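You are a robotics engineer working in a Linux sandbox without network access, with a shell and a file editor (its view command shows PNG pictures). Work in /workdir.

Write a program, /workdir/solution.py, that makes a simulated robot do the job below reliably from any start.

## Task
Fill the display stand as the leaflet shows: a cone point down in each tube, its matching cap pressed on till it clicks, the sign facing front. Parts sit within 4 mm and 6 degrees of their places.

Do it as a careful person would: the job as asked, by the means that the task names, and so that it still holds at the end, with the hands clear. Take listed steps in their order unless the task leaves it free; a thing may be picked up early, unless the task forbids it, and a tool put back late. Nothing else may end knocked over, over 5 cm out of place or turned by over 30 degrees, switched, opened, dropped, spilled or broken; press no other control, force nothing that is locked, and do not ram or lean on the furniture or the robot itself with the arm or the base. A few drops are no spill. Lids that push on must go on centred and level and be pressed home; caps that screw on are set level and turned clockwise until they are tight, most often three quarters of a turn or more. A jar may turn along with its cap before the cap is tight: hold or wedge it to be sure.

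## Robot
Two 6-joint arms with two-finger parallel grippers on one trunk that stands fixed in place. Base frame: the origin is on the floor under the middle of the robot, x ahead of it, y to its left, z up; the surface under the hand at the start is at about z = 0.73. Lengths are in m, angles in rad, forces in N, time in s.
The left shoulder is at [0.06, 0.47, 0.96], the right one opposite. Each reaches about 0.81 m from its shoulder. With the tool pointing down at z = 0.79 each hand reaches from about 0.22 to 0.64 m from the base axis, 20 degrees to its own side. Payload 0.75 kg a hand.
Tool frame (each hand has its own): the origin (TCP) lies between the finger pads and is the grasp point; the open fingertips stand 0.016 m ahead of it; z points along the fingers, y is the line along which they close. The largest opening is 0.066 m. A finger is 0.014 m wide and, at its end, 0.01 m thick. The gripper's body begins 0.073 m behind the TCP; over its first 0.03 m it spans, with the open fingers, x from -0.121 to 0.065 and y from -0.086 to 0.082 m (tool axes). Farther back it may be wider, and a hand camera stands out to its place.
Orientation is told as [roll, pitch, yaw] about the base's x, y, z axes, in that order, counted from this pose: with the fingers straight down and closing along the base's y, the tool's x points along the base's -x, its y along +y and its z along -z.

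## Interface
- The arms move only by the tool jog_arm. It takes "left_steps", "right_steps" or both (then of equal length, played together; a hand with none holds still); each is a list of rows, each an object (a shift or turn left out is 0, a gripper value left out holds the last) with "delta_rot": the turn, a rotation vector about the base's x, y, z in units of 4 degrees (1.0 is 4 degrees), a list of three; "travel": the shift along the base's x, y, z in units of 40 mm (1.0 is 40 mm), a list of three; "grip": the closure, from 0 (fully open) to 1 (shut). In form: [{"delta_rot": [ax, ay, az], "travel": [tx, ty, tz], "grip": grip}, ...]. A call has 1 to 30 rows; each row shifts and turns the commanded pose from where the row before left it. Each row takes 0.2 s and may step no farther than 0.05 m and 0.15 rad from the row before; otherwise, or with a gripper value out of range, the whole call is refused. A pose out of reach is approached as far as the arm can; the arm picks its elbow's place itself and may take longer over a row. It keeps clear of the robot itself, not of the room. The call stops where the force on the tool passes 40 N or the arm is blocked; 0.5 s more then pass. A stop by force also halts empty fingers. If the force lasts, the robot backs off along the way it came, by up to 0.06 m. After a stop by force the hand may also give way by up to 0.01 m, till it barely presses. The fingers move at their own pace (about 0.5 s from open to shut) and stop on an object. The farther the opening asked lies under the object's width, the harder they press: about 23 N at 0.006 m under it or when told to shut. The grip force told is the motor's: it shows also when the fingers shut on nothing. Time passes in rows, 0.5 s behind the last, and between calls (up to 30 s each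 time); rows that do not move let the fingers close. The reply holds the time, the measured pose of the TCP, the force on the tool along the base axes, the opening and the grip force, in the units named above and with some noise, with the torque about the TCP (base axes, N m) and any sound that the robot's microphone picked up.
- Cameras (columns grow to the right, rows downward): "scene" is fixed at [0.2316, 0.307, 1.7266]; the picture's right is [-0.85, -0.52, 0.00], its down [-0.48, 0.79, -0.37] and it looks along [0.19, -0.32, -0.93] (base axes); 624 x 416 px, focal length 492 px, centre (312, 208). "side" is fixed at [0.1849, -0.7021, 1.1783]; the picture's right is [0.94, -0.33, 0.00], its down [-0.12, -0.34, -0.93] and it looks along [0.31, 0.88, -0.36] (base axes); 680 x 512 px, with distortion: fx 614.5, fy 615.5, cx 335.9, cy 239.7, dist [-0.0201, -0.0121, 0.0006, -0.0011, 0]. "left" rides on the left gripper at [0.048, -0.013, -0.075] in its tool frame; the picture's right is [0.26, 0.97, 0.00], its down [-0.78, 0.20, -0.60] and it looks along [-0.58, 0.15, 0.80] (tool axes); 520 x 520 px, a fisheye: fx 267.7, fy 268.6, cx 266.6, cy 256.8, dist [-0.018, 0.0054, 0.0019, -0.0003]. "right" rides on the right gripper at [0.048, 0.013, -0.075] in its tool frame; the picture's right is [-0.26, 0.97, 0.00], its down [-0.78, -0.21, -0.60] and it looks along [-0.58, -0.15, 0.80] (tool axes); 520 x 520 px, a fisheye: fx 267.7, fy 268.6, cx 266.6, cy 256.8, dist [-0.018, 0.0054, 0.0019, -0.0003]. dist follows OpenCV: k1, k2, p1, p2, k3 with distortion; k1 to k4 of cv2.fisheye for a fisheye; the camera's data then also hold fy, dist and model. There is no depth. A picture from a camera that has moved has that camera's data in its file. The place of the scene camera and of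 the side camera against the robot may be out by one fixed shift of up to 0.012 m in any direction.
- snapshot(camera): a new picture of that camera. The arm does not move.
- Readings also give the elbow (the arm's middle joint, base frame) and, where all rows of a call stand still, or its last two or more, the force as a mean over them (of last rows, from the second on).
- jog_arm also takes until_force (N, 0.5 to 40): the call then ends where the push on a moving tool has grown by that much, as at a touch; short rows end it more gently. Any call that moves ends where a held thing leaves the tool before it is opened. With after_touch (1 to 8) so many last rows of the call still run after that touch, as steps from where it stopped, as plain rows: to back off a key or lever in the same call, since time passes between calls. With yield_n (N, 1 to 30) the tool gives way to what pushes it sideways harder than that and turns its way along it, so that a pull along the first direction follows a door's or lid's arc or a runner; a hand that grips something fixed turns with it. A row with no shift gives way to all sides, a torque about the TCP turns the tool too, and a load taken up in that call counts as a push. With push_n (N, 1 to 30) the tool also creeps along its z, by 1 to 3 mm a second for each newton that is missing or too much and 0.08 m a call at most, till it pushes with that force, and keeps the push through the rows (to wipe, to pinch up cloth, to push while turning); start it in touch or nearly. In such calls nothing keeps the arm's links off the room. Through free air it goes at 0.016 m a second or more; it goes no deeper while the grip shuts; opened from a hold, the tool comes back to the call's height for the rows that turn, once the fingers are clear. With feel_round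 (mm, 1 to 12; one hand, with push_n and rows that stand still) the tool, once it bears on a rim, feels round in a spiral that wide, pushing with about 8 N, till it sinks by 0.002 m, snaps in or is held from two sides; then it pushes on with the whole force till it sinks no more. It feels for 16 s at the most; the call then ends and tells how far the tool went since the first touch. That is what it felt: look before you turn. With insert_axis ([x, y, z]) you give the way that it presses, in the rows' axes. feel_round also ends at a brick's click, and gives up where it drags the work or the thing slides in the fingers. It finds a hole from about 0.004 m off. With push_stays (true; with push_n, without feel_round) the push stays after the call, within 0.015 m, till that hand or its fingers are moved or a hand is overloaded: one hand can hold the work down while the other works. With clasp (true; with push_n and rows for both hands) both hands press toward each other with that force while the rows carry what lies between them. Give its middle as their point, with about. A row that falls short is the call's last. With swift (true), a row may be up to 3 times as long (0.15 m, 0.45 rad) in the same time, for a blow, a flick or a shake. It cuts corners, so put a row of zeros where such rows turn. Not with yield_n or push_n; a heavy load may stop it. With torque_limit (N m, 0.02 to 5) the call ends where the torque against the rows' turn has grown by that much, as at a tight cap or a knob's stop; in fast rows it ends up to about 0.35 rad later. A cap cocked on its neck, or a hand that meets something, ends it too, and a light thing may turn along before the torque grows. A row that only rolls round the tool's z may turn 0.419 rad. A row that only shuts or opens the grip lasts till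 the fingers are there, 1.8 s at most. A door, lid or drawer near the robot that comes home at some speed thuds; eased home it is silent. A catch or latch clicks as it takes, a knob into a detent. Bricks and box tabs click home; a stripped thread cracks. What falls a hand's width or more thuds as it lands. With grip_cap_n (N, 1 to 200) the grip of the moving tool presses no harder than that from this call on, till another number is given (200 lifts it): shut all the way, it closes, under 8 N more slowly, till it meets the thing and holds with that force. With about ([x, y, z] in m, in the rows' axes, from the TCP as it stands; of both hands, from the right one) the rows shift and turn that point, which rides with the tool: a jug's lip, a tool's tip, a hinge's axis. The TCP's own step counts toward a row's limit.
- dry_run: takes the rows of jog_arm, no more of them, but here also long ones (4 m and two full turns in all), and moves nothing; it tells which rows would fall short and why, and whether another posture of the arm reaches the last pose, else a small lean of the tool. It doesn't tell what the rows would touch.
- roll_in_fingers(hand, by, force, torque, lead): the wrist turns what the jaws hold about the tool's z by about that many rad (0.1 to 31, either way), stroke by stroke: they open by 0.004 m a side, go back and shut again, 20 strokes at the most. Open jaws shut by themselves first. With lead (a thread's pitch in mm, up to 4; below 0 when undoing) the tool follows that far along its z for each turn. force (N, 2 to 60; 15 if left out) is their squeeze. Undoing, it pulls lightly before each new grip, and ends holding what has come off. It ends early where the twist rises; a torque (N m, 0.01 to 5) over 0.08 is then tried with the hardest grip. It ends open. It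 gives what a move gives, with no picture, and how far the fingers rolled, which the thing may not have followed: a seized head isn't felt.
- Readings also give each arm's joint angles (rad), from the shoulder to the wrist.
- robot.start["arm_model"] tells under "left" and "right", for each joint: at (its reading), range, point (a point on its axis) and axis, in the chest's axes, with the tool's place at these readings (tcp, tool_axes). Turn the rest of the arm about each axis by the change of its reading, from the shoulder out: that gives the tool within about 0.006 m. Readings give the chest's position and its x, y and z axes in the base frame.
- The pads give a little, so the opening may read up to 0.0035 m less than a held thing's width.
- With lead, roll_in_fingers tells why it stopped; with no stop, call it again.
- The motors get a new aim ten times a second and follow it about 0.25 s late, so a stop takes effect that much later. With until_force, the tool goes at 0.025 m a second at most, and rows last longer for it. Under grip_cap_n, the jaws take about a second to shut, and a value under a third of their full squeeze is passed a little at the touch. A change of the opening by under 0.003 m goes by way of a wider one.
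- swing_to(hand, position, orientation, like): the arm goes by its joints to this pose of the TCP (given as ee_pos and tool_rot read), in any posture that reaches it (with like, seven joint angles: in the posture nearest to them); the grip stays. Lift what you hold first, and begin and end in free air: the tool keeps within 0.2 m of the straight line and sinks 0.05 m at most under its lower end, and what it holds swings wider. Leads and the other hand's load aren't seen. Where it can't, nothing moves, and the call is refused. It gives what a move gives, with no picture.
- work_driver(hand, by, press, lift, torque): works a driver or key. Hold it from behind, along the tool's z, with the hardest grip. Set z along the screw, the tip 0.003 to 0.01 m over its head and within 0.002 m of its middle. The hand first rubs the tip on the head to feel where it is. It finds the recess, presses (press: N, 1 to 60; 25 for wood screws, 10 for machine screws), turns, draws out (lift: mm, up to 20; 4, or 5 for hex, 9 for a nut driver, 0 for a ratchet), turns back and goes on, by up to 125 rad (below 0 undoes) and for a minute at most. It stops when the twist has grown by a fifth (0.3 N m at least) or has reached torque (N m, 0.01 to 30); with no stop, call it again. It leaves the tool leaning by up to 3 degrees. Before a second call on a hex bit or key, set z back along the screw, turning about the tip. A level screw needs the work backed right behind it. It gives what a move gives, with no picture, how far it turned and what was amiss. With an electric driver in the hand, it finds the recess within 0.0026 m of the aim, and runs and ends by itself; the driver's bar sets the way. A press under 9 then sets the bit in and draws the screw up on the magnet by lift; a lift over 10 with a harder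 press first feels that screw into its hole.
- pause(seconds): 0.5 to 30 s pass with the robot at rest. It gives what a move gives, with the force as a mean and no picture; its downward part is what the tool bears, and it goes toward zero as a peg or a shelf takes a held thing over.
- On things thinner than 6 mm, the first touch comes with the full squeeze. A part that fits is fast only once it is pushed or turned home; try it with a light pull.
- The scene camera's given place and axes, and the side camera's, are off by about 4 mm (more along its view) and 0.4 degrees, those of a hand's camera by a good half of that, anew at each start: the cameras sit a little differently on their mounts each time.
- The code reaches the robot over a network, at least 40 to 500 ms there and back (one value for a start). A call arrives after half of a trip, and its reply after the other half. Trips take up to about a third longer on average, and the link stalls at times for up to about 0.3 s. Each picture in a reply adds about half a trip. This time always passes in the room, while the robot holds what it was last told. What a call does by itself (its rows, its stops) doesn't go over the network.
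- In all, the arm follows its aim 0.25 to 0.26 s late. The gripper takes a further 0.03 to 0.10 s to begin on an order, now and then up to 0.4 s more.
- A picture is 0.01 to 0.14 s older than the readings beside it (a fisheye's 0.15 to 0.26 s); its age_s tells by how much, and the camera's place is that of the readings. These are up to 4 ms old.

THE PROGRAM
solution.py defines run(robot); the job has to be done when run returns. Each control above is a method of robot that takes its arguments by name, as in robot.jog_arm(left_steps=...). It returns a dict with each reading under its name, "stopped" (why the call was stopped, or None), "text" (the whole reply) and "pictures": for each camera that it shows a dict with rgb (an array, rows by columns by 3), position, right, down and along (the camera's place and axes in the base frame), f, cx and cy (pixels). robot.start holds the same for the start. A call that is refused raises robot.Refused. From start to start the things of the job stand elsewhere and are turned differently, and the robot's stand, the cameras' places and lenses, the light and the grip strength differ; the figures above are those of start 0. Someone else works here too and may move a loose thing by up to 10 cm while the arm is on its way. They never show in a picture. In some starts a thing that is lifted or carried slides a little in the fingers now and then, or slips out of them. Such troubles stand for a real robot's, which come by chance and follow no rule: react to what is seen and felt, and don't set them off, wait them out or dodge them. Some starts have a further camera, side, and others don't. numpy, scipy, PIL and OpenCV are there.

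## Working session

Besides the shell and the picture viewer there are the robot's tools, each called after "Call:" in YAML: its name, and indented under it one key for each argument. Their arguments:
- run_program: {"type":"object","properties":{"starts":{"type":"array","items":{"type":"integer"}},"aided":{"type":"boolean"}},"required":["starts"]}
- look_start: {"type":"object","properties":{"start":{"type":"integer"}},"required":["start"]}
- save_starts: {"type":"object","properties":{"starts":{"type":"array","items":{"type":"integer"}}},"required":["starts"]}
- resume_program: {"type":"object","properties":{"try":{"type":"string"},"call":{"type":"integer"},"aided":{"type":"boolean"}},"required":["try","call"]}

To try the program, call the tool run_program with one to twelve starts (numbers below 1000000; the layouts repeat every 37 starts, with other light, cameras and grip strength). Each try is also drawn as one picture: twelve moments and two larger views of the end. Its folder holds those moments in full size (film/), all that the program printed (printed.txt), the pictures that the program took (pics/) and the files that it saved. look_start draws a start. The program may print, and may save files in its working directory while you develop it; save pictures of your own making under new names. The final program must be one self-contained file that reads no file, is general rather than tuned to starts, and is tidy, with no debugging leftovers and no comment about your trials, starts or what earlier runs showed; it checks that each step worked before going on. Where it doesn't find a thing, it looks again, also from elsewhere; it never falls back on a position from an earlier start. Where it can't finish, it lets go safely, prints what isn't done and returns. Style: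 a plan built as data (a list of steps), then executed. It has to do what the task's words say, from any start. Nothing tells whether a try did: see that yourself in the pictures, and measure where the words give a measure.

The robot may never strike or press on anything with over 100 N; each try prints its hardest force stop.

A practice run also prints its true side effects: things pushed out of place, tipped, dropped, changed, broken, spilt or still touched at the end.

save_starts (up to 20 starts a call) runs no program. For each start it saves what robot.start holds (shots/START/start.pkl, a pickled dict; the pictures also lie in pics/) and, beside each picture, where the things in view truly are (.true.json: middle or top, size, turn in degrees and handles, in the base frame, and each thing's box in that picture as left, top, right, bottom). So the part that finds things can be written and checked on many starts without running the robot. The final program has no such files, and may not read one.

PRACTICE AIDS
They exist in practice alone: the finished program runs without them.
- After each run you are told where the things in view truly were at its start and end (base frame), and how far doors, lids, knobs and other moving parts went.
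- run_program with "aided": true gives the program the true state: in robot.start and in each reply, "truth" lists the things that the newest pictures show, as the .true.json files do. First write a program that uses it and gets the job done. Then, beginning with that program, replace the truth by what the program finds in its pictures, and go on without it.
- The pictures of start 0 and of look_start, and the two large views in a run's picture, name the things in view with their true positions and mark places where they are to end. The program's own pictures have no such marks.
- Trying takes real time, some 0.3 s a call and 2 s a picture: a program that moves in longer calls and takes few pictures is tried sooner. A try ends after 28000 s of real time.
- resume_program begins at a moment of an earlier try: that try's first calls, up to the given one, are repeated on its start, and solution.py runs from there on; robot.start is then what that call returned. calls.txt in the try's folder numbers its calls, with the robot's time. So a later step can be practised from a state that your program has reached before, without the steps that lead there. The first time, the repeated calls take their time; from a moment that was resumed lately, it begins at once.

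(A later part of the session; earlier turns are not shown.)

```bash
cd /workdir; cat src/j_job.py
```

```text
from i_cell import *  # DEV

# ---------------------------------------------------------- handling parts

HOLE_DEPTH, SLOT_DEPTH, SLOT_WIDTH = 0.0278, 0.01, 0.0042
CONE_IN_TUBE, CAP_ON_TUBE = pose(None, 0.004 * UP), pose(None, 0.108 * UP)
SIGN_IN_STAND = pose(None, [0, -0.049, 0.006])
SIGN_LEANS = ((0, 0.0), (0.2, 0.1), (0.5, 0.2), (1.0, 0.3), (2.0, 0.4), (4.0, 0.5))


@dataclass
class Carry:
    """A held part and the place, in another body's axes, that it is on its way to."""
    arm: Arm
    part: Body
    base: Body
    place: np.ndarray

    def aim(self, up=0.0, aside=0.0):
        """The tool pose that has the part this high over its place."""
        return shifted(self.base.pose() @ self.place @ inv(self.part.local_pose()), up * UP + aside)

    def probes(self, lead):
        """Where to try a part at a mouth. A load pushes the hand aside, so it begins on the side that leads it in."""
        give = self.arm.give(self.part.foot)
        if self.part.shape is SIGN:
            along, across = self.base.pose()[:3, :2].T
            first = -lead * (give @ across) * across
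            steps = [(0, 0), (0, -1), (1, 0), (-1, 0), (0, 1), (2, 0), (-2, 0)]
            return [first + 0.0018 * a * along + 0.001 * b * np.sign(give @ across) * across for a, b in steps]
        along = unit(give)
        steps = [(0, 0), (-1, 0), (0, 1), (0, -1), (1.5, 0)]
        return [-lead * give + 0.001 * (a * along + b * np.cross(UP, along)) for a, b in steps]

    def offset(self):
        return self.part.foot - (self.base.pose() @ self.place)[:3, 3]

    def height(self):
        return self.offset()[2]


class Job(Cell):
    def __init__(self, robot):
        super().__init__(robot)
        self.placed = {}

    def targets(self, base, places):
        return [(cost, base.pose() @ place) for cost, place in places]

    def fetch(self, shape, colour, base, places, but=()):
        """Get a loose part of this kind into a hand that can bring it to one of some (cost, place) pairs on a base."""
        loose = [p for p in self.parts if p.shape is shape and p.colour == colour and p not in self.placed.values()]
        self.seek([self.stand])
        self.seek(loose, any)
        loose = [p for p in loose if isinstance(p.parent, Hand)] or [p for p in loose if p.known]
        cost, part, route = np.inf, None, None
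        for plan in (plan_carry,) if shape is CAP else (plan_carry, plan_relay):
            for candidate in loose if cost > 4 else ():
                found = plan(Room(self.world, (candidate, *but)), candidate, self.targets(base, places), cost)
                if found[0] < cost:
                    (cost, route), part = found, candidate
        if part is None:
            raise Trouble("no part can be brought to its place")
        trace("note", text=f"fetch {part.name} cost {cost:.2f} " + " > ".join(f"{h.side} tilt {np.degrees(np.arccos(-G[2, 2])):.0f} at {(apply(G, PINCH) * 1000).round()}" for h, G in route))  # DEV
        for hand, G in route:
            if not isinstance(part.parent, Hand):
                self.take(self.arms[hand.side], part, G)
            elif part.parent is not hand:
                self.hand_over(self.arms[hand.side], part, G)
        return part

    def take(self, arm, part, G):
        """Pick a part up by the grasp G, after looking at it from above."""
        grip, rack = GRIPS[part.shape], part.parent
        self.travel(arm, Room(self.world).raised(part.pose() @ G, hand_solid(grip.to_take)), opening=grip.to_take)
        self.spot(arm, part)
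        if arm.hand.pose()[2, 3] > (part.pose() @ G)[2, 3] + 0.06:
            arm.move(shifted(part.pose() @ G, 0.03 * UP))
            self.spot(arm, part)
        T = part.pose() @ G
        arm.move(shifted(T, 0.022 * UP), T, step=[FAST, SLOW])
        arm.settle(T, 0.0015)
        self.shut_on(arm, part, G)
        if rack:
            self.world.loosen(rack, NUDGED)
        T = arm.hand.pose()
        arm.move(shifted(T, 0.03 * UP), Room(self.world).raised(T, self.hulls(arm)), step=[SLOW, FAST])
        self.feel(part)

    def spot(self, arm, part):
        """Make sure of the place of a part that is to be taken."""
        view = self.observe(arm, part.parent)
        if part.parent is not None:
            self.check(view, part, 0.55)
        elif not self.check(view, part, 0.7):
            self.refind(view, part)

    def shut_on(self, arm, part, G):
        """Shut the jaws on a part: they centre it and set it square to them."""
        arm.jaws(0, GRIPS[part.shape].force)
        if not -0.004 < arm.hand.opening - part.shape.width(G) < 0.002:
            arm.jaws(GRIPS[part.shape].to_take)
            raise Trouble(f"the jaws have missed the {part.name}")
        pinch = apply(inv(arm.hand.pose()) @ part.pose() @ G, PINCH)
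        local = shifted(inv(G), (pinch - PINCH) * [1, 0, 1])
        hold(arm.hand, part, local if part.shape is SIGN else spun(local, np.arctan2(-G[0, 1], G[1, 1])), PINCHED)

    def feel(self, part):
        """The jaws' opening must still be the part's width."""
        if part.parent.opening < max(part.shape.width(inv(part.local_pose())) - 0.005, 0.001):
            part.lose()
            raise Trouble(f"the {part.name} has slipped out of the hand")

    def watch(self, part, focus=None):
        """Feel and see how a held part lies in the fingers; returns the view."""
        self.feel(part)
        view = self.observe(self.arms[part.parent.side], focus)
        track(view, part)
        return view

    def hand_over(self, taker, part, G):
        """Pass a held part to the other hand, in the air between the arms."""
        giver, grip = self.other(taker), GRIPS[part.shape]
        self.watch(part)
        _, T, G = plan_meeting(part.shape, giver.hand, inv(part.local_pose()), taker.hand, G, margin=0.0)
        if G is None:
            raise Trouble("the hands can't meet")
        self.travel(giver, T @ inv(part.local_pose()))
        self.watch(part)
        self.cross(taker, approach(taker.hand, part.pose() @ G)[0], opening=FULL_OPENING)
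        leaver = taker
        try:
            for stage in (1, 2):
                if not track(taker.look(), part):
                    raise Trouble(f"the {part.name} is not seen in the other hand")
                taker.move(approach(taker.hand, part.pose() @ G)[stage], step=SLOW, opening=grip.to_take)
            self.shut_on(taker, part, G)
            leaver = giver
        finally:
            leaver.jaws(grip.to_take)
            leaver.move(backed(leaver.hand.pose(), 0.07), step=2 * SLOW)
        self.park(giver)

    def bring(self, part, base, places, but=()):
        """Carry a held part over the best of some (cost, place) pairs on a base, as it now lies in the fingers."""
        arm = self.arms[part.parent.side]
        for _ in range(3):
            room, local = Room(self.world, but), part.local_pose()
            _, index, spin = plan_placing(room, arm.hand, part.shape, inv(local), self.targets(base, places), margin=0.0)
            if index is None:
                break
            carry = Carry(arm, part, base, spun(places[index][1], spin))
            self.travel(arm, room.raised(carry.aim(), self.hulls(arm)))
            self.line_up(carry)
            if extent(gap(inv(local), inv(part.local_pose())) * [1, 1, 1, 0.2, 0.2, 0.2]) < 0.004:
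                return carry
        raise Trouble(f"the {part.name} has slid in the fingers")

    def line_up(self, carry):
        """Measure the held part and what it goes into."""
        view = self.watch(carry.part, self.stand)
        if carry.base is not self.stand:
            self.check(view, carry.base, 0.6)

    def enter(self, carry, mouth, inside, lead):
        """Lower a part past a mouth, which lies this high over its place; try beside it where it catches on the rim."""
        arm = carry.arm
        for aside in carry.probes(lead):
            arm.move(carry.aim(mouth + 0.012, aside))
            self.line_up(carry)
            arm.move(carry.aim(mouth + 0.004, aside), carry.aim(mouth - 0.002, aside), carry.aim(inside), step=CREEP, touching=True)
            trace("note", text=f"{carry.part.name} entered {(carry.offset() * 1000).round(1)} mouth {mouth * 1000:.1f} inside {inside * 1000:.1f} aside {(aside * 1000).round(1)}")  # DEV
            self.feel(carry.part)
            if carry.height() < (mouth + inside) / 2:
                return
        raise Trouble(f"the {carry.part.name} catches on the rim")

    def let_go(self, carry, seat, place):
        """Open the jaws, draw back and note the part in its place."""
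        arm, part = carry.arm, carry.part
        arm.jaws(GRIPS[part.shape].to_let_go)
        part.put(carry.base, place, SEATED)
        self.placed[part.shape, seat] = part
        self.world.loosen(self.stand, NUDGED)
        arm.move(shifted(arm.hand.pose(), 0.035 * UP), step=SLOW)

    def confirm(self, shape, seat):
        """See that a part is in its place, first from where the nearer hand is."""
        part = self.placed[shape, seat]
        arm = min(self.arms.values(), key=lambda arm: np.linalg.norm(arm.hand.pose()[:3, 3] - part.top))
        if self.check(self.observe(arm, self.stand), part, 0.55):
            return
        for turn in (0.0, 0.6, -0.6):
            view = self.view_of(arm, part.top, 0.1, turn, 0.5, focus=self.stand)
            if view and self.check(view, part, 0.55):
                return
        self.placed.pop((shape, seat)).lose()
        raise Trouble(f"the {part.name} is not in its place")

    def set_tube(self, seat):
        place = pose(None, STAND.seats[seat])
        carry = self.bring(self.fetch(TUBE, None, self.stand, [(0, place)]), self.stand, [(0, place)])
        self.enter(carry, HOLE_DEPTH, HOLE_DEPTH - 0.011, lead=0.0015)
        carry.arm.move(carry.aim(), step=SLOW, touching=True)
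        trace("note", text=f"tube down {(carry.offset() * 1000).round(1)}")  # DEV
        self.let_go(carry, seat, place)

    def set_cone(self, seat):
        tube = self.placed[TUBE, seat]
        places = [(20 * more, pose(None, (0.036 + more) * UP)) for more in (0, 0.012, 0.024, 0.036)]
        carry = self.bring(self.fetch(CONE, self.colours[seat], tube, places), tube, places)
        mouth = TUBE.height - carry.place[2, 3]
        self.enter(carry, mouth, mouth - 0.016, lead=0.0)
        self.line_up(carry)
        trace("note", text=f"cone seen {(carry.offset() * 1000).round(1)}")  # DEV
        if np.linalg.norm(carry.offset()[:2]) > TUBE.r_top or carry.height() > mouth - 0.006:
            raise Trouble("the cone has missed the tube")
        carry.arm.move(carry.aim(), step=2 * SLOW, touching=True)
        trace("note", text=f"cone down {(carry.offset() * 1000).round(1)}")  # DEV
        self.let_go(carry, seat, CONE_IN_TUBE)

    def set_cap(self, seat):
        tube, places = self.placed[TUBE, seat], [(0, CAP_ON_TUBE)]
        but = (tube, self.placed[CONE, seat])
        carry = self.bring(self.fetch(CAP, self.colours[seat], tube, places, but), tube, places, but)
        self.enter(carry, TUBE.height - CAP_ON_TUBE[2, 3], 0.002, lead=0.001)
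        arm, force, clicked = carry.arm, 0, False
        while force < 25 and not clicked:
            arm.press(carry.aim(), tube.top, force + np.array([1.5, 3.5, 5]))
            force, clicked = force + 5, "snap" in str(arm.reply.get("heard"))
            trace("note", text=f"press {force}: {(gap(carry.aim(), arm.hand.pose()) * 1000).round(1)} {arm.reply.get('heard')}")  # DEV
        arm.press(arm.hand.pose(), tube.top, [force / 2, 0, -2])
        if not clicked:
            raise Trouble("the cap has not clicked")
        self.let_go(carry, seat, CAP_ON_TUBE)

    def set_sign(self, seat):
        """The hand leans forward, away from the tubes: the sign's foot goes into the slot aslant, and is then set upright."""
        places = [(cost, SIGN_IN_STAND @ pose(rot([lean, 0, 0]), 0.037 * UP) @ pose(None, -0.033 * UP)) for cost, lean in SIGN_LEANS]
        upright = self.bring(self.fetch(SIGN, None, self.stand, places), self.stand, places)
        arm, sign, lean = upright.arm, upright.part, rotvec(upright.place[:3, :3])[0]
        thickness = sign.shape.width(np.eye(4))
        wedged = SLOT_DEPTH - 0.0015 - (SLOT_WIDTH - thickness * np.cos(lean)) / np.tan(max(lean, 0.15))
        aslant = Carry(arm, sign, self.stand, SIGN_IN_STAND @ pose(rot([lean, 0, 0]), [0, 0.001 * lean, wedged]))
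        self.enter(aslant, SLOT_DEPTH - wedged, 0.0, lead=0.002)
        T = inv(self.stand.pose()) @ upright.aim()
        sign.put(self.stand, aslant.place, SEATED)
        for _ in range(4):
            arm.jaws(thickness + 0.002 + 0.011 * np.tan(lean))
            arm.move(self.stand.pose() @ T, step=CREEP / 2)
            arm.jaws(GRIPS[SIGN].to_let_go)
            self.world.loosen(self.stand, NUDGED)
            arm.move(shifted(arm.hand.pose(), 0.03 * UP), step=CREEP)
            error = self.measure_sign(self.observe(arm, self.stand), sign)
            trace("note", text=f"sign lean {lean:.2f} error {(error * 1000).round(1)}")  # DEV
            if np.abs(error[3:5]).max() < 0.06:
                self.placed[SIGN, seat] = sign
                return
            over = self.stand.pose() @ shifted(T, [0, -0.037 * error[3], 0])
            arm.move(shifted(over, 0.02 * UP), over, step=CREEP)
            if abs(error[4]) > 0.06:
                arm.jaws(0, force=3)
                arm.move(self.stand.pose() @ shifted(T, [0.005 * np.sign(error[4]), 0, 0]), step=CREEP / 2, touching=True)
        raise Trouble("the sign won't stand upright")

    def measure_sign(self, view, sign):
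        """How far the sign lies from its place: it may lean in the slot, or rest on one of its ends."""
        world, best = self.world, None
        for lean, slope in itertools.product((0, 0.15, -0.15), (0, 0.11, -0.11)):
            local = SIGN_IN_STAND @ pose(rot([lean, slope, 0]), [-0.02 * slope, 0.004 * lean, 0.045 * abs(slope)])
            sign.put(self.stand, local, [0.001 + 0.02 * abs(slope), 0.0004, 0.0005, 0.04, 0.01, 0.005])
            sighting = world.sight(view, sign)
            score = sighting.score - 0.5 * sighting.surprise ** 2 - 30 * abs(slope)
            if best is None or score > best[0]:
                best = score, local, sighting
        _, sign.local, sighting = best
        trace("sight", name="sign in slot", sighting=sighting, slot=sign.slot)  # DEV
        if sighting.share < 0.6:
            sign.lose()
            raise Trouble("the sign is not in its slot")
        world.accept(sighting)
        return gap(SIGN_IN_STAND, sign.local_pose())

    def install(self, shape, seat):
        """Bring a part of this kind to a seat of the stand, and see that it is there."""
        if (shape, seat) not in self.placed:
            {TUBE: self.set_tube, CONE: self.set_cone, CAP: self.set_cap, SIGN: self.set_sign}[shape](seat)
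        self.confirm(shape, seat)

    def seat_order(self, side):
        """The lower tier before the upper, each from the far end, so that the hand passes over the least."""
        far = np.linalg.norm(apply(self.stand.pose(), STAND.seats) - SHOULDER[side], axis=1)
        return sorted(range(len(far)), key=lambda seat: (STAND.seats[seat, 2], -far[seat]))

    def recover(self):
        for arm in self.arms.values():
            try:
                self.rise(arm)
            except Trouble:
                pass


# ---------------------------------------------------------------- the plan

@dataclass
class Step:
    label: str
    action: object
    args: tuple = ()


def opening_steps(job):
    return [Step("find the things and read the leaflet", job.survey)] + [
        Step(f"learn the {side} arm's errors", job.calibrate, (side,)) for side in ("right", "left")]


def filling_steps(job):
    colours = job.colours
    return ([Step(f"stand a tube in hole {k + 1}", job.install, (TUBE, k)) for k in job.seat_order("left")]
            + [Step("tell the cones' colours", job.sort_cones)]
            + [Step(f"put a {colours[k]} cone in tube {k + 1}", job.install, (CONE, k)) for k in job.seat_order("right")]
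            + [Step(f"press a {colours[k]} cap on tube {k + 1}", job.install, (CAP, k)) for k in job.seat_order("left")]
            + [Step("tell the sign's front", job.read_sign), Step("stand the sign in its slot", job.install, (SIGN, 0)), Step("take the hands clear", job.park_both)])


def execute(job, steps):
    for step in steps:
        trace("note", text="== " + step.label)  # DEV
        for _ in range(4):
            try:
                step.action(*step.args)
                break
            except Trouble as trouble:
                print(f"{step.label}: {trouble}")
                trace("note", text=f"TROUBLE {trouble}")  # DEV
                job.recover()
        else:
            return False
    return True


def run(robot):
    job = Job(robot)
    if execute(job, opening_steps(job)) and execute(job, filling_steps(job)):
        print("done")
```

```bash
cd /workdir; cat src/a_geom.py src/b_kin.py src/d_shapes.py
```

```text
"""Fill the display stand: tubes, cones, caps and sign, in the leaflet's order."""
import itertools
from dataclasses import dataclass
from functools import cached_property, lru_cache

import cv2
import numpy as np
from scipy import ndimage, optimize
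from scipy.spatial import ConvexHull
from scipy.spatial.transform import Rotation

# ---------------------------------------------------------------- geometry

UP = np.array([0.0, 0.0, 1.0])
TOOL_DOWN = np.diag([-1.0, 1.0, -1.0])


def unit(v):
    v = np.asarray(v, float)
    return v / np.maximum(np.linalg.norm(v, axis=-1, keepdims=True), 1e-12)


def wrap(a):
    return (a + np.pi) % (2 * np.pi) - np.pi


def rot(v):
    return cv2.Rodrigues(np.asarray(v, float))[0]


def rotvec(R):
    return Rotation.from_matrix(R).as_rotvec()


def pose(R=None, p=(0, 0, 0)):
    T = np.eye(4)
    if R is not None:
        T[:3, :3] = R
    T[:3, 3] = p
    return T


def flat_pose(x, y, yaw, z):
    return pose(rot([0, 0, yaw]), [x, y, z])


def yaw_of(T):
    return np.arctan2(T[1, 0], T[0, 0])


def inv(T):
    return pose(T[:3, :3].T, -T[:3, :3].T @ T[:3, 3])


def apply(T, P):
    return np.asarray(P, float) @ T[:3, :3].T + T[:3, 3]


def shifted(T, d):
    return pose(T[:3, :3], T[:3, 3] + d)


def nudged(T, v):
    """T shifted by v[:3] and turned about its own origin by v[3:], in the outer axes."""
    return pose(rot(v[3:]) @ T[:3, :3], T[:3, 3] + v[:3])


def gap(A, B):
    """The shift and turn that take A to B."""
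    return np.r_[B[:3, 3] - A[:3, 3], rotvec(B[:3, :3] @ A[:3, :3].T)]


def tool_axes(heading, tilt):
    """Fingers pointing along the heading, tilted up from straight down; the jaws close level."""
    return rot([0, 0, heading]) @ rot([0, -tilt, 0]) @ TOOL_DOWN


def nearest_rotation(M):
    U, _, Vt = np.linalg.svd(M)
    return U @ Vt


class Picture:
    """A picture with its lens; T is the camera's pose as the robot tells it."""

    def __init__(self, data):
        self.rgb = np.ascontiguousarray(data["rgb"])
        self.height, self.width = self.rgb.shape[:2]
        self.focal = np.array([data["f"], data.get("fy", data["f"])], float)
        self.centre = np.array([data["cx"], data["cy"]], float) - 0.5
        self.fisheye = data.get("model") == "fisheye"
        self.dist = np.array(data.get("dist", np.zeros(5)), float)
        axes = np.column_stack([data["right"], data["down"], data["along"]])
        self.T = pose(nearest_rotation(axes), data["position"])

    def _fisheye_radius(self, angle):
        s, k = angle * angle, self.dist
        return angle * (1 + s * (k[0] + s * (k[1] + s * (k[2] + s * k[3]))))

    def _distort(self, xy):
        k1, k2, p1, p2, k3 = self.dist
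        x, y = xy[..., 0], xy[..., 1]
        s = np.minimum(x * x + y * y, 1.5)
        g = 1 + s * (k1 + s * (k2 + s * k3))
        return np.stack([x * g + 2 * p1 * x * y + p2 * (s + 2 * x * x),
                         y * g + p1 * (s + 2 * y * y) + 2 * p2 * x * y], -1)

    def pixels(self, P):
        """Pixels of points given in the camera's axes."""
        if self.fisheye:
            r = np.maximum(np.hypot(P[..., 0], P[..., 1]), 1e-9)
            angle = np.minimum(np.arctan2(r, P[..., 2]), 1.6)
            xy = P[..., :2] * (self._fisheye_radius(angle) / r)[..., None]
        else:
            xy = self._distort(P[..., :2] / np.maximum(P[..., 2:], 1e-3))
        return xy * self.focal + self.centre

    def rays(self, px):
        """Unit rays of pixels, in the camera's axes."""
        xy = (np.asarray(px, float) - self.centre) / self.focal
        if self.fisheye:
            r = np.maximum(np.linalg.norm(xy, axis=-1), 1e-9)
            angle = r.copy()
            for _ in range(5):
                angle = angle + r - self._fisheye_radius(angle)
            return np.concatenate([xy * (np.sin(angle) / r)[..., None], np.cos(angle)[..., None]], -1)
        plain = xy.copy()
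        for _ in range(5):
            plain = plain + xy - self._distort(plain)
        return unit(np.concatenate([plain, np.ones_like(plain[..., :1])], -1))

    def project(self, camera, P):
        return self.pixels((np.asarray(P, float) - camera[:3, 3]) @ camera[:3, :3])

    def on_level(self, camera, px, z):
        """Where the rays of pixels meet the level z."""
        d = self.rays(px) @ camera[:3, :3].T
        reach = (z - camera[2, 3]) / np.minimum(d[..., 2], -1e-3)
        return camera[:3, 3] + d * reach[..., None]
from a_geom import *  # DEV

# -------------------------------------------------------------- kinematics

SIDE = {"left": -1.0, "right": 1.0}
SHOULDER = {"left": np.array([0.06, 0.47, 0.96]), "right": np.array([0.06, -0.47, 0.96])}
UPPER_ARM = np.array([0.06, 0.0, 0.3])
FOREARM = 0.3
HAND_LENGTH = 0.1997
FLANGE_TO_TOOL = np.array([[0.0, 0.0, 1.0], [0.0, 1.0, 0.0], [-1.0, 0.0, 0.0]])
JOINT_AXES = np.eye(3)[[2, 1, 1, 0, 1, 0]]
JOINT_LOW = np.array([-3.05, -1.81, -1.53, -3.05, -1.83, -3.05])
JOINT_HIGH = np.array([3.05, 1.22, 1.53, 3.05, 2.19, 3.05])
LINKS = np.array([[0, 0, 0], UPPER_ARM, [0, 0, 0], [FOREARM, 0, 0], [0, 0, 0], [HAND_LENGTH, 0, 0]])


def joints_from_reading(hand, angles):
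    s = SIDE[hand]
    return np.array([s * angles[0], angles[1], angles[3] - np.pi / 2, s * angles[4], angles[5], s * angles[6]])


def chain(hand, q):
    """Each joint's axis and place, and the tool's pose."""
    R, p = np.eye(3), SHOULDER[hand]
    axes, places = [], []
    for axis, angle, link in zip(JOINT_AXES, q, LINKS):
        axes.append(R @ axis)
        places.append(p)
        R = R @ rot(axis * angle)
        p = p + R @ link
    return np.array(axes), np.array(places), pose(R @ FLANGE_TO_TOOL, p)


def forward(hand, q):
    return chain(hand, q)[2]


def jacobian(hand, q):
    axes, places, T = chain(hand, q)
    return np.vstack([np.cross(axes, T[:3, 3] - places).T, axes.T])


def inverse(hand, T, near=None):
    """Joint angles, elbow up, for a tool pose; None where it is out of reach."""
    w = T[:3, 3] - HAND_LENGTH * T[:3, 2] - SHOULDER[hand]
    upper, far = np.linalg.norm(UPPER_ARM), np.linalg.norm(w)
    cosine = (far ** 2 - upper ** 2 - FOREARM ** 2) / (2 * upper * FOREARM)
    if abs(cosine) > 0.995:
        return None
    bend = np.arccos(cosine)
    rise = np.arctan2(w[2], np.hypot(w[0], w[1])) + np.arctan2(FOREARM * np.sin(bend), upper + FOREARM * cosine)
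    crook = np.arctan2(UPPER_ARM[2], UPPER_ARM[0])
    q = [np.arctan2(w[1], w[0]), crook - rise, bend - crook]
    M = (rot([0, 0, q[0]]) @ rot([0, q[1] + q[2], 0])).T @ T[:3, :3] @ FLANGE_TO_TOOL.T
    wrist = np.array([np.arctan2(M[1, 0], -M[2, 0]), np.arccos(np.clip(M[0, 0], -1, 1)), np.arctan2(M[0, 1], M[0, 2])])
    flipped = np.array([wrap(wrist[0] + np.pi), -wrist[1], wrap(wrist[2] + np.pi)])
    if near is not None and np.abs(flipped - near[3:]).sum() < np.abs(wrist - near[3:]).sum():
        wrist = flipped
    return np.r_[q, wrist]


def weight_torques(hand, q):
    """The torque that the links' weight puts on each joint."""
    axes, places, T = chain(hand, q)
    lumps = [(1, 0.8, 0.27 * places[1] + 0.73 * places[2]),
             (2, 0.74, 0.38 * places[2] + 0.62 * places[4]),
             (4, 0.12, apply(T, [0, 0, -0.15])),
             (5, 0.6, apply(T, [-0.024, 0, -0.09]))]
    torques = np.zeros(6)
    for last, mass, centre in lumps:
        moments = np.cross(centre - places[:last + 1], -9.81 * mass * UP)
        torques[:last + 1] += np.sum(moments * axes[:last + 1], axis=1)
    return torques
from c_edges import *  # DEV

# ------------------------------------------------------------------ shapes
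#
# Each shape stands on the origin of its own axes, z up; faint is the contrast at which its edges begin to count.

TABLE = 0.73


def lattice(low, high, z, step):
    """Points that cover a level rectangle."""
    xs, ys = (np.linspace(a, b, int((b - a) / step) + 2) for a, b in zip(low[:2], high[:2]))
    return np.array([(x, y, z) for x in xs for y in ys])


class Block:
    """Boxes with an outline, patches of colour to know them by, and the seats that hold parts."""

    faint = 0.04

    def __init__(self, boxes, edges, patches, seats=(), symmetry=2):
        self.boxes = np.array(boxes, float)
        self.edges, self.patches, self.symmetry = edges, patches, symmetry
        self.seats = np.array(seats, float)
        self.height = self.boxes[:, 1, 2].max()
        self.skin = np.concatenate([edges[:, 0]] + [lattice(low, high, high[2], 0.012) for low, high in self.boxes])
        self.top_edges = edges[(np.abs(edges[:, 1, 2]) < 0.01) & (edges[:, 0, 2] > 0.01)]

    def outline(self, eye):
        return self.edges[~self.hides(eye, self.edges[:, 0], slack=0.0004, lift=0.002)]

    def hides(self, eye, P, slack=-0.001, lift=0.0):
        sunk = np.any([np.all((P > low + 1e-4) & (P < high - 1e-4), -1) for low, high in self.boxes], 0)
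        P = P + lift * sunk[..., None] * UP
        return np.any([behind_box(eye, P, low, high, slack) for low, high in self.boxes], 0)

    def width(self, G):
        """The width between jaws that have the pose G."""
        return float(np.ptp(self.boxes[0], axis=0)[np.argmax(np.abs(G[:3, 1]))])


class Rod:
    """A round part, straight or tapered; rim is -1 where its ends always look brighter than what is behind them."""

    def __init__(self, height, r_foot, r_top, faint, rim=0.0):
        self.height, self.r_foot, self.r_top, self.faint, self.rim = height, r_foot, r_top, faint, rim
        self.skin = np.concatenate([ring(k * height * UP, r_foot + k * (r_top - r_foot), n=10)[:, 0]
                                    for k in np.linspace(0, 1, int(height / 0.008) + 2)])

    def outline(self, eye):
        top, toward = self.height * UP, np.arctan2(eye[1], eye[0])
        parts = [flanks(eye, 0 * UP, top, self.r_foot, self.r_top, step=self.height / 24 + 0.001)]
        for centre, radius, whole in ((top, self.r_top, eye[2] > self.height), (0 * UP, self.r_foot, eye[2] < 0)):
            if whole:
                parts.append(ring(centre, radius, n=24))
            elif np.hypot(eye[0], eye[1]) > 1.2 * radius:
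                parts.append(ring(centre, radius, self.rim, n=10, start=toward - 1.3, sweep=2.6))
        return np.concatenate(parts)

    def hides(self, eye, P):
        return behind_rod(eye, P, 0 * UP, self.height * UP, max(self.r_foot, self.r_top) + 0.001)

    def width(self, G):
        return 2 * float(np.interp(apply(G, PINCH)[2], (0, self.height), (self.r_foot, self.r_top)))


class Leaflet:
    """An A3 sheet that leans back on its easel, facing -y, with the origin under its plan of the stand."""

    lean, symmetry, height, faint = 0.5, 1, 0.266, 0.04

    def __init__(self):
        corners = self.on_sheet([(-0.064, 0.0105), (0.064, 0.0105), (0.064, 0.117), (-0.064, 0.117)])
        rim = self.on_sheet([(-0.334, 0.297), (-0.334, 0), (0.086, 0), (0.086, 0.297)])
        middle = corners.mean(0)
        panel = [line(a, b, unit((a + b) / 2 - middle)) for a, b in zip(corners, np.roll(corners, 1, 0))]
        self.edges = np.concatenate(panel + [line(a, b, step=0.01) for a, b in zip(rim, rim[1:])])
        self.top_edges = np.concatenate([panel[0][::3], panel[1], panel[2][::3], panel[3]])
        self.dots = self.on_sheet([(u, v) for v in (0.052, 0.095) for u in (-0.039, 0, 0.039)])
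        self.patches = [("dark", self.on_sheet([(u, v) for u in np.linspace(-0.056, 0.056, 7) for v in (0.032, 0.074)])),
                        ("paper", self.on_sheet([(u, v) for u in (-0.072, 0.074) for v in (0.032, 0.074)]))]
        self.skin = self.on_sheet(lattice((-0.334, 0), (0.086, 0.297), 0, 0.015)[:, :2])

    def on_sheet(self, uv):
        return np.asarray(uv) @ [[1, 0, 0], [0, np.sin(self.lean), np.cos(self.lean)]] + 0.005 * UP

    def outline(self, eye):
        return self.edges

    def hides(self, eye, P):
        R = rot([-self.lean, 0, 0])
        return behind_box(eye @ R, P @ R, (-0.334, -0.003, 0), (0.086, 0.003, 0.302), -0.002)


def stand_shape():
    """Three tiers, lowest at the front (-y): a slot for the sign, then two rows of holes."""
    half = 0.075
    profile = [(-0.06, 0), (-0.06, 0.016), (-0.036, 0.016), (-0.036, 0.036),
               (0.012, 0.036), (0.012, 0.056), (0.06, 0.056), (0.06, 0)]
    holes = np.array([(x, y, z) for y, z in ((-0.012, 0.036), (0.036, 0.056)) for x in (-0.046, 0, 0.046)])
    edges = [line((-half, *profile[k]), (half, *profile[k])) for k in (1, 3, 5, 6)]
    edges += [line((x, *a), (x, *b)) for x in (-half, half) for a, b in zip(profile, profile[1:])]
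    edges += [ring(hole - 0.0016 * UP, 0.0101, bright=1) for hole in holes]
    boxes = [((-half, y, 0), (half, 0.06, z)) for y, z in profile[1:6:2]]
    between = np.concatenate([holes + [x, 0, 0] for x in (-0.02, 0.02)] + [holes[:3] * [1.4, 0, 0] + [0, -0.048, 0.016]])
    return Block(boxes, np.concatenate(edges), [("green", between)], holes - 0.0278 * UP, symmetry=1)


def rack_shape(half, height, colour, seats, hole=0.0):
    low, high = np.array([-half[0], -half[1], 0]), np.array([half[0], half[1], height])
    rims = [ring(np.array([x, y, height]), hole, n=12) for x, y, _ in seats if hole]
    return Block([(low, high)], np.concatenate([box_edges(low, high)] + rims),
                 [(colour, lattice(low + 0.007, high - 0.007, height, 0.04))], seats)


def sign_shape():
    low, high = (-0.045, -0.0015, 0), (0.045, 0.0015, 0.042)
    corners = [line((x, low[1], z), (x, high[1], z), step=0.001) for x in (low[0], high[0]) for z in (low[2], high[2])]
    return Block([(low, high)], np.concatenate([box_edges(low, high, step=0.003)] + corners), [])


STAND = stand_shape()
TUBE_RACK = rack_shape((0.072, 0.048), 0.0305, "slate",
                       [(x, y, 0.006) for y in (-0.023, 0.023) for x in (-0.046, 0, 0.046)], hole=0.01)
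CONE_RACK = rack_shape((0.0417, 0.0712), 0.034, "brown",
                       [(x, y, 0.008) for y in (-0.045, 0, 0.045) for x in (-0.019, 0.019)])
SIGN_HOLDER = rack_shape((0.055, 0.025), 0.0148, "brown", [(0, 0, 0.006)])
SIGN = sign_shape()
LEAFLET = Leaflet()
TUBE = Rod(0.117, 0.0095, 0.0095, faint=0.015, rim=-1)
CONE = Rod(0.109, 0.0033, 0.0067, faint=0.025)
CAP = Rod(0.015, 0.0118, 0.0118, faint=0.025)
for _n in "STAND TUBE_RACK CONE_RACK SIGN_HOLDER SIGN LEAFLET TUBE CONE CAP".split(): globals()[_n].tag = _n  # DEV
Block.__reduce__ = Rod.__reduce__ = Leaflet.__reduce__ = lambda self: self.tag  # DEV

# The hand, in the tool's axes. The fingers lie a little off the tool's axis, toward the camera.

FINGER_X = 0.0038
FINGER_END = 0.016
PINCH = np.array([FINGER_X, 0.0, 0.008])
FULL_OPENING = 0.066
CAMERA_MOUNT = {"left": pose(rot([-0.544, -0.4185, 1.264]), [0.0477, -0.0127, -0.0755]),
                "right": pose(rot([-0.448, -0.5825, 1.759]), [0.0477, 0.0127, -0.0755])}
HAND_BALLS = np.array([(0, 0, -0.01, 0.025), (0, 0, -0.05, 0.045), (0, 0.04, -0.11, 0.06), (0, -0.04, -0.11, 0.06),
                       (0.05, 0, -0.09, 0.035), (-0.085, 0, -0.12, 0.05), (0, 0, -0.17, 0.045)])


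def frustum(*sections):
    """The corners of rectangles (x0, x1, y0, y1, z)."""
    return np.array([(x, y, z) for x0, x1, y0, y1, z in sections for x in (x0, x1) for y in (y0, y1)])


def hand_hulls(opening):
    """Convex pieces of the hand, the fingers' first."""
    finger = [frustum((-0.0048, 0.0048, 0, 0.002, FINGER_END), (-0.0253, 0.017, 0.0056, 0.027, -0.04)),
              frustum((-0.028, 0.02, 0.005, 0.026, -0.04), (-0.028, 0.025, 0.006, 0.028, -0.05),
                      (-0.028, 0.024, 0.008, 0.032, -0.075))]
    hulls = [(piece + [FINGER_X, opening / 2, 0]) * [1, s, 1] for piece in finger for s in (1, -1)]
    boxes = [(-0.023, 0.026, -0.085, 0.085, -0.074, -0.107), (-0.042, 0.024, -0.02, 0.02, -0.08, -0.15),
             (0.026, 0.065, -0.026, 0.026, -0.076, -0.1), (-0.035, 0.035, -0.035, 0.035, -0.145, -0.225)]
    back_camera = frustum((-0.121, -0.1, -0.024, 0.024, -0.088), (-0.121, -0.04, -0.024, 0.024, -0.1),
                          (-0.121, -0.04, -0.024, 0.024, -0.148))
    return hulls + [back_camera] + [frustum((*box[:4], box[4]), (*box[:4], box[5])) for box in boxes]


def finger_outline(eye, opening):
    """The edges of the fingertips that stand out against the table."""
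    edges = []
    for s in (1, -1):
        def at(x, y, z):
            return FINGER_X + x, s * (opening / 2 + y), z
        out = np.array([0.0, s, 0.0])
        edges.append(line(at(0.0048, 0.0019, FINGER_END), at(0.0104, 0.0143, -0.012), out, 0.002))
        if s * eye[1] < opening / 2 - 0.003:
            edges.append(line(at(-0.0048, -0.0001, FINGER_END), at(-0.0253, 0.0056, -0.04), -out, 0.0025))
            edges.append(line(at(-0.004, -0.0001, FINGER_END), at(0.004, -0.0001, FINGER_END), -out, 0.0015))
    return np.concatenate(edges)
```

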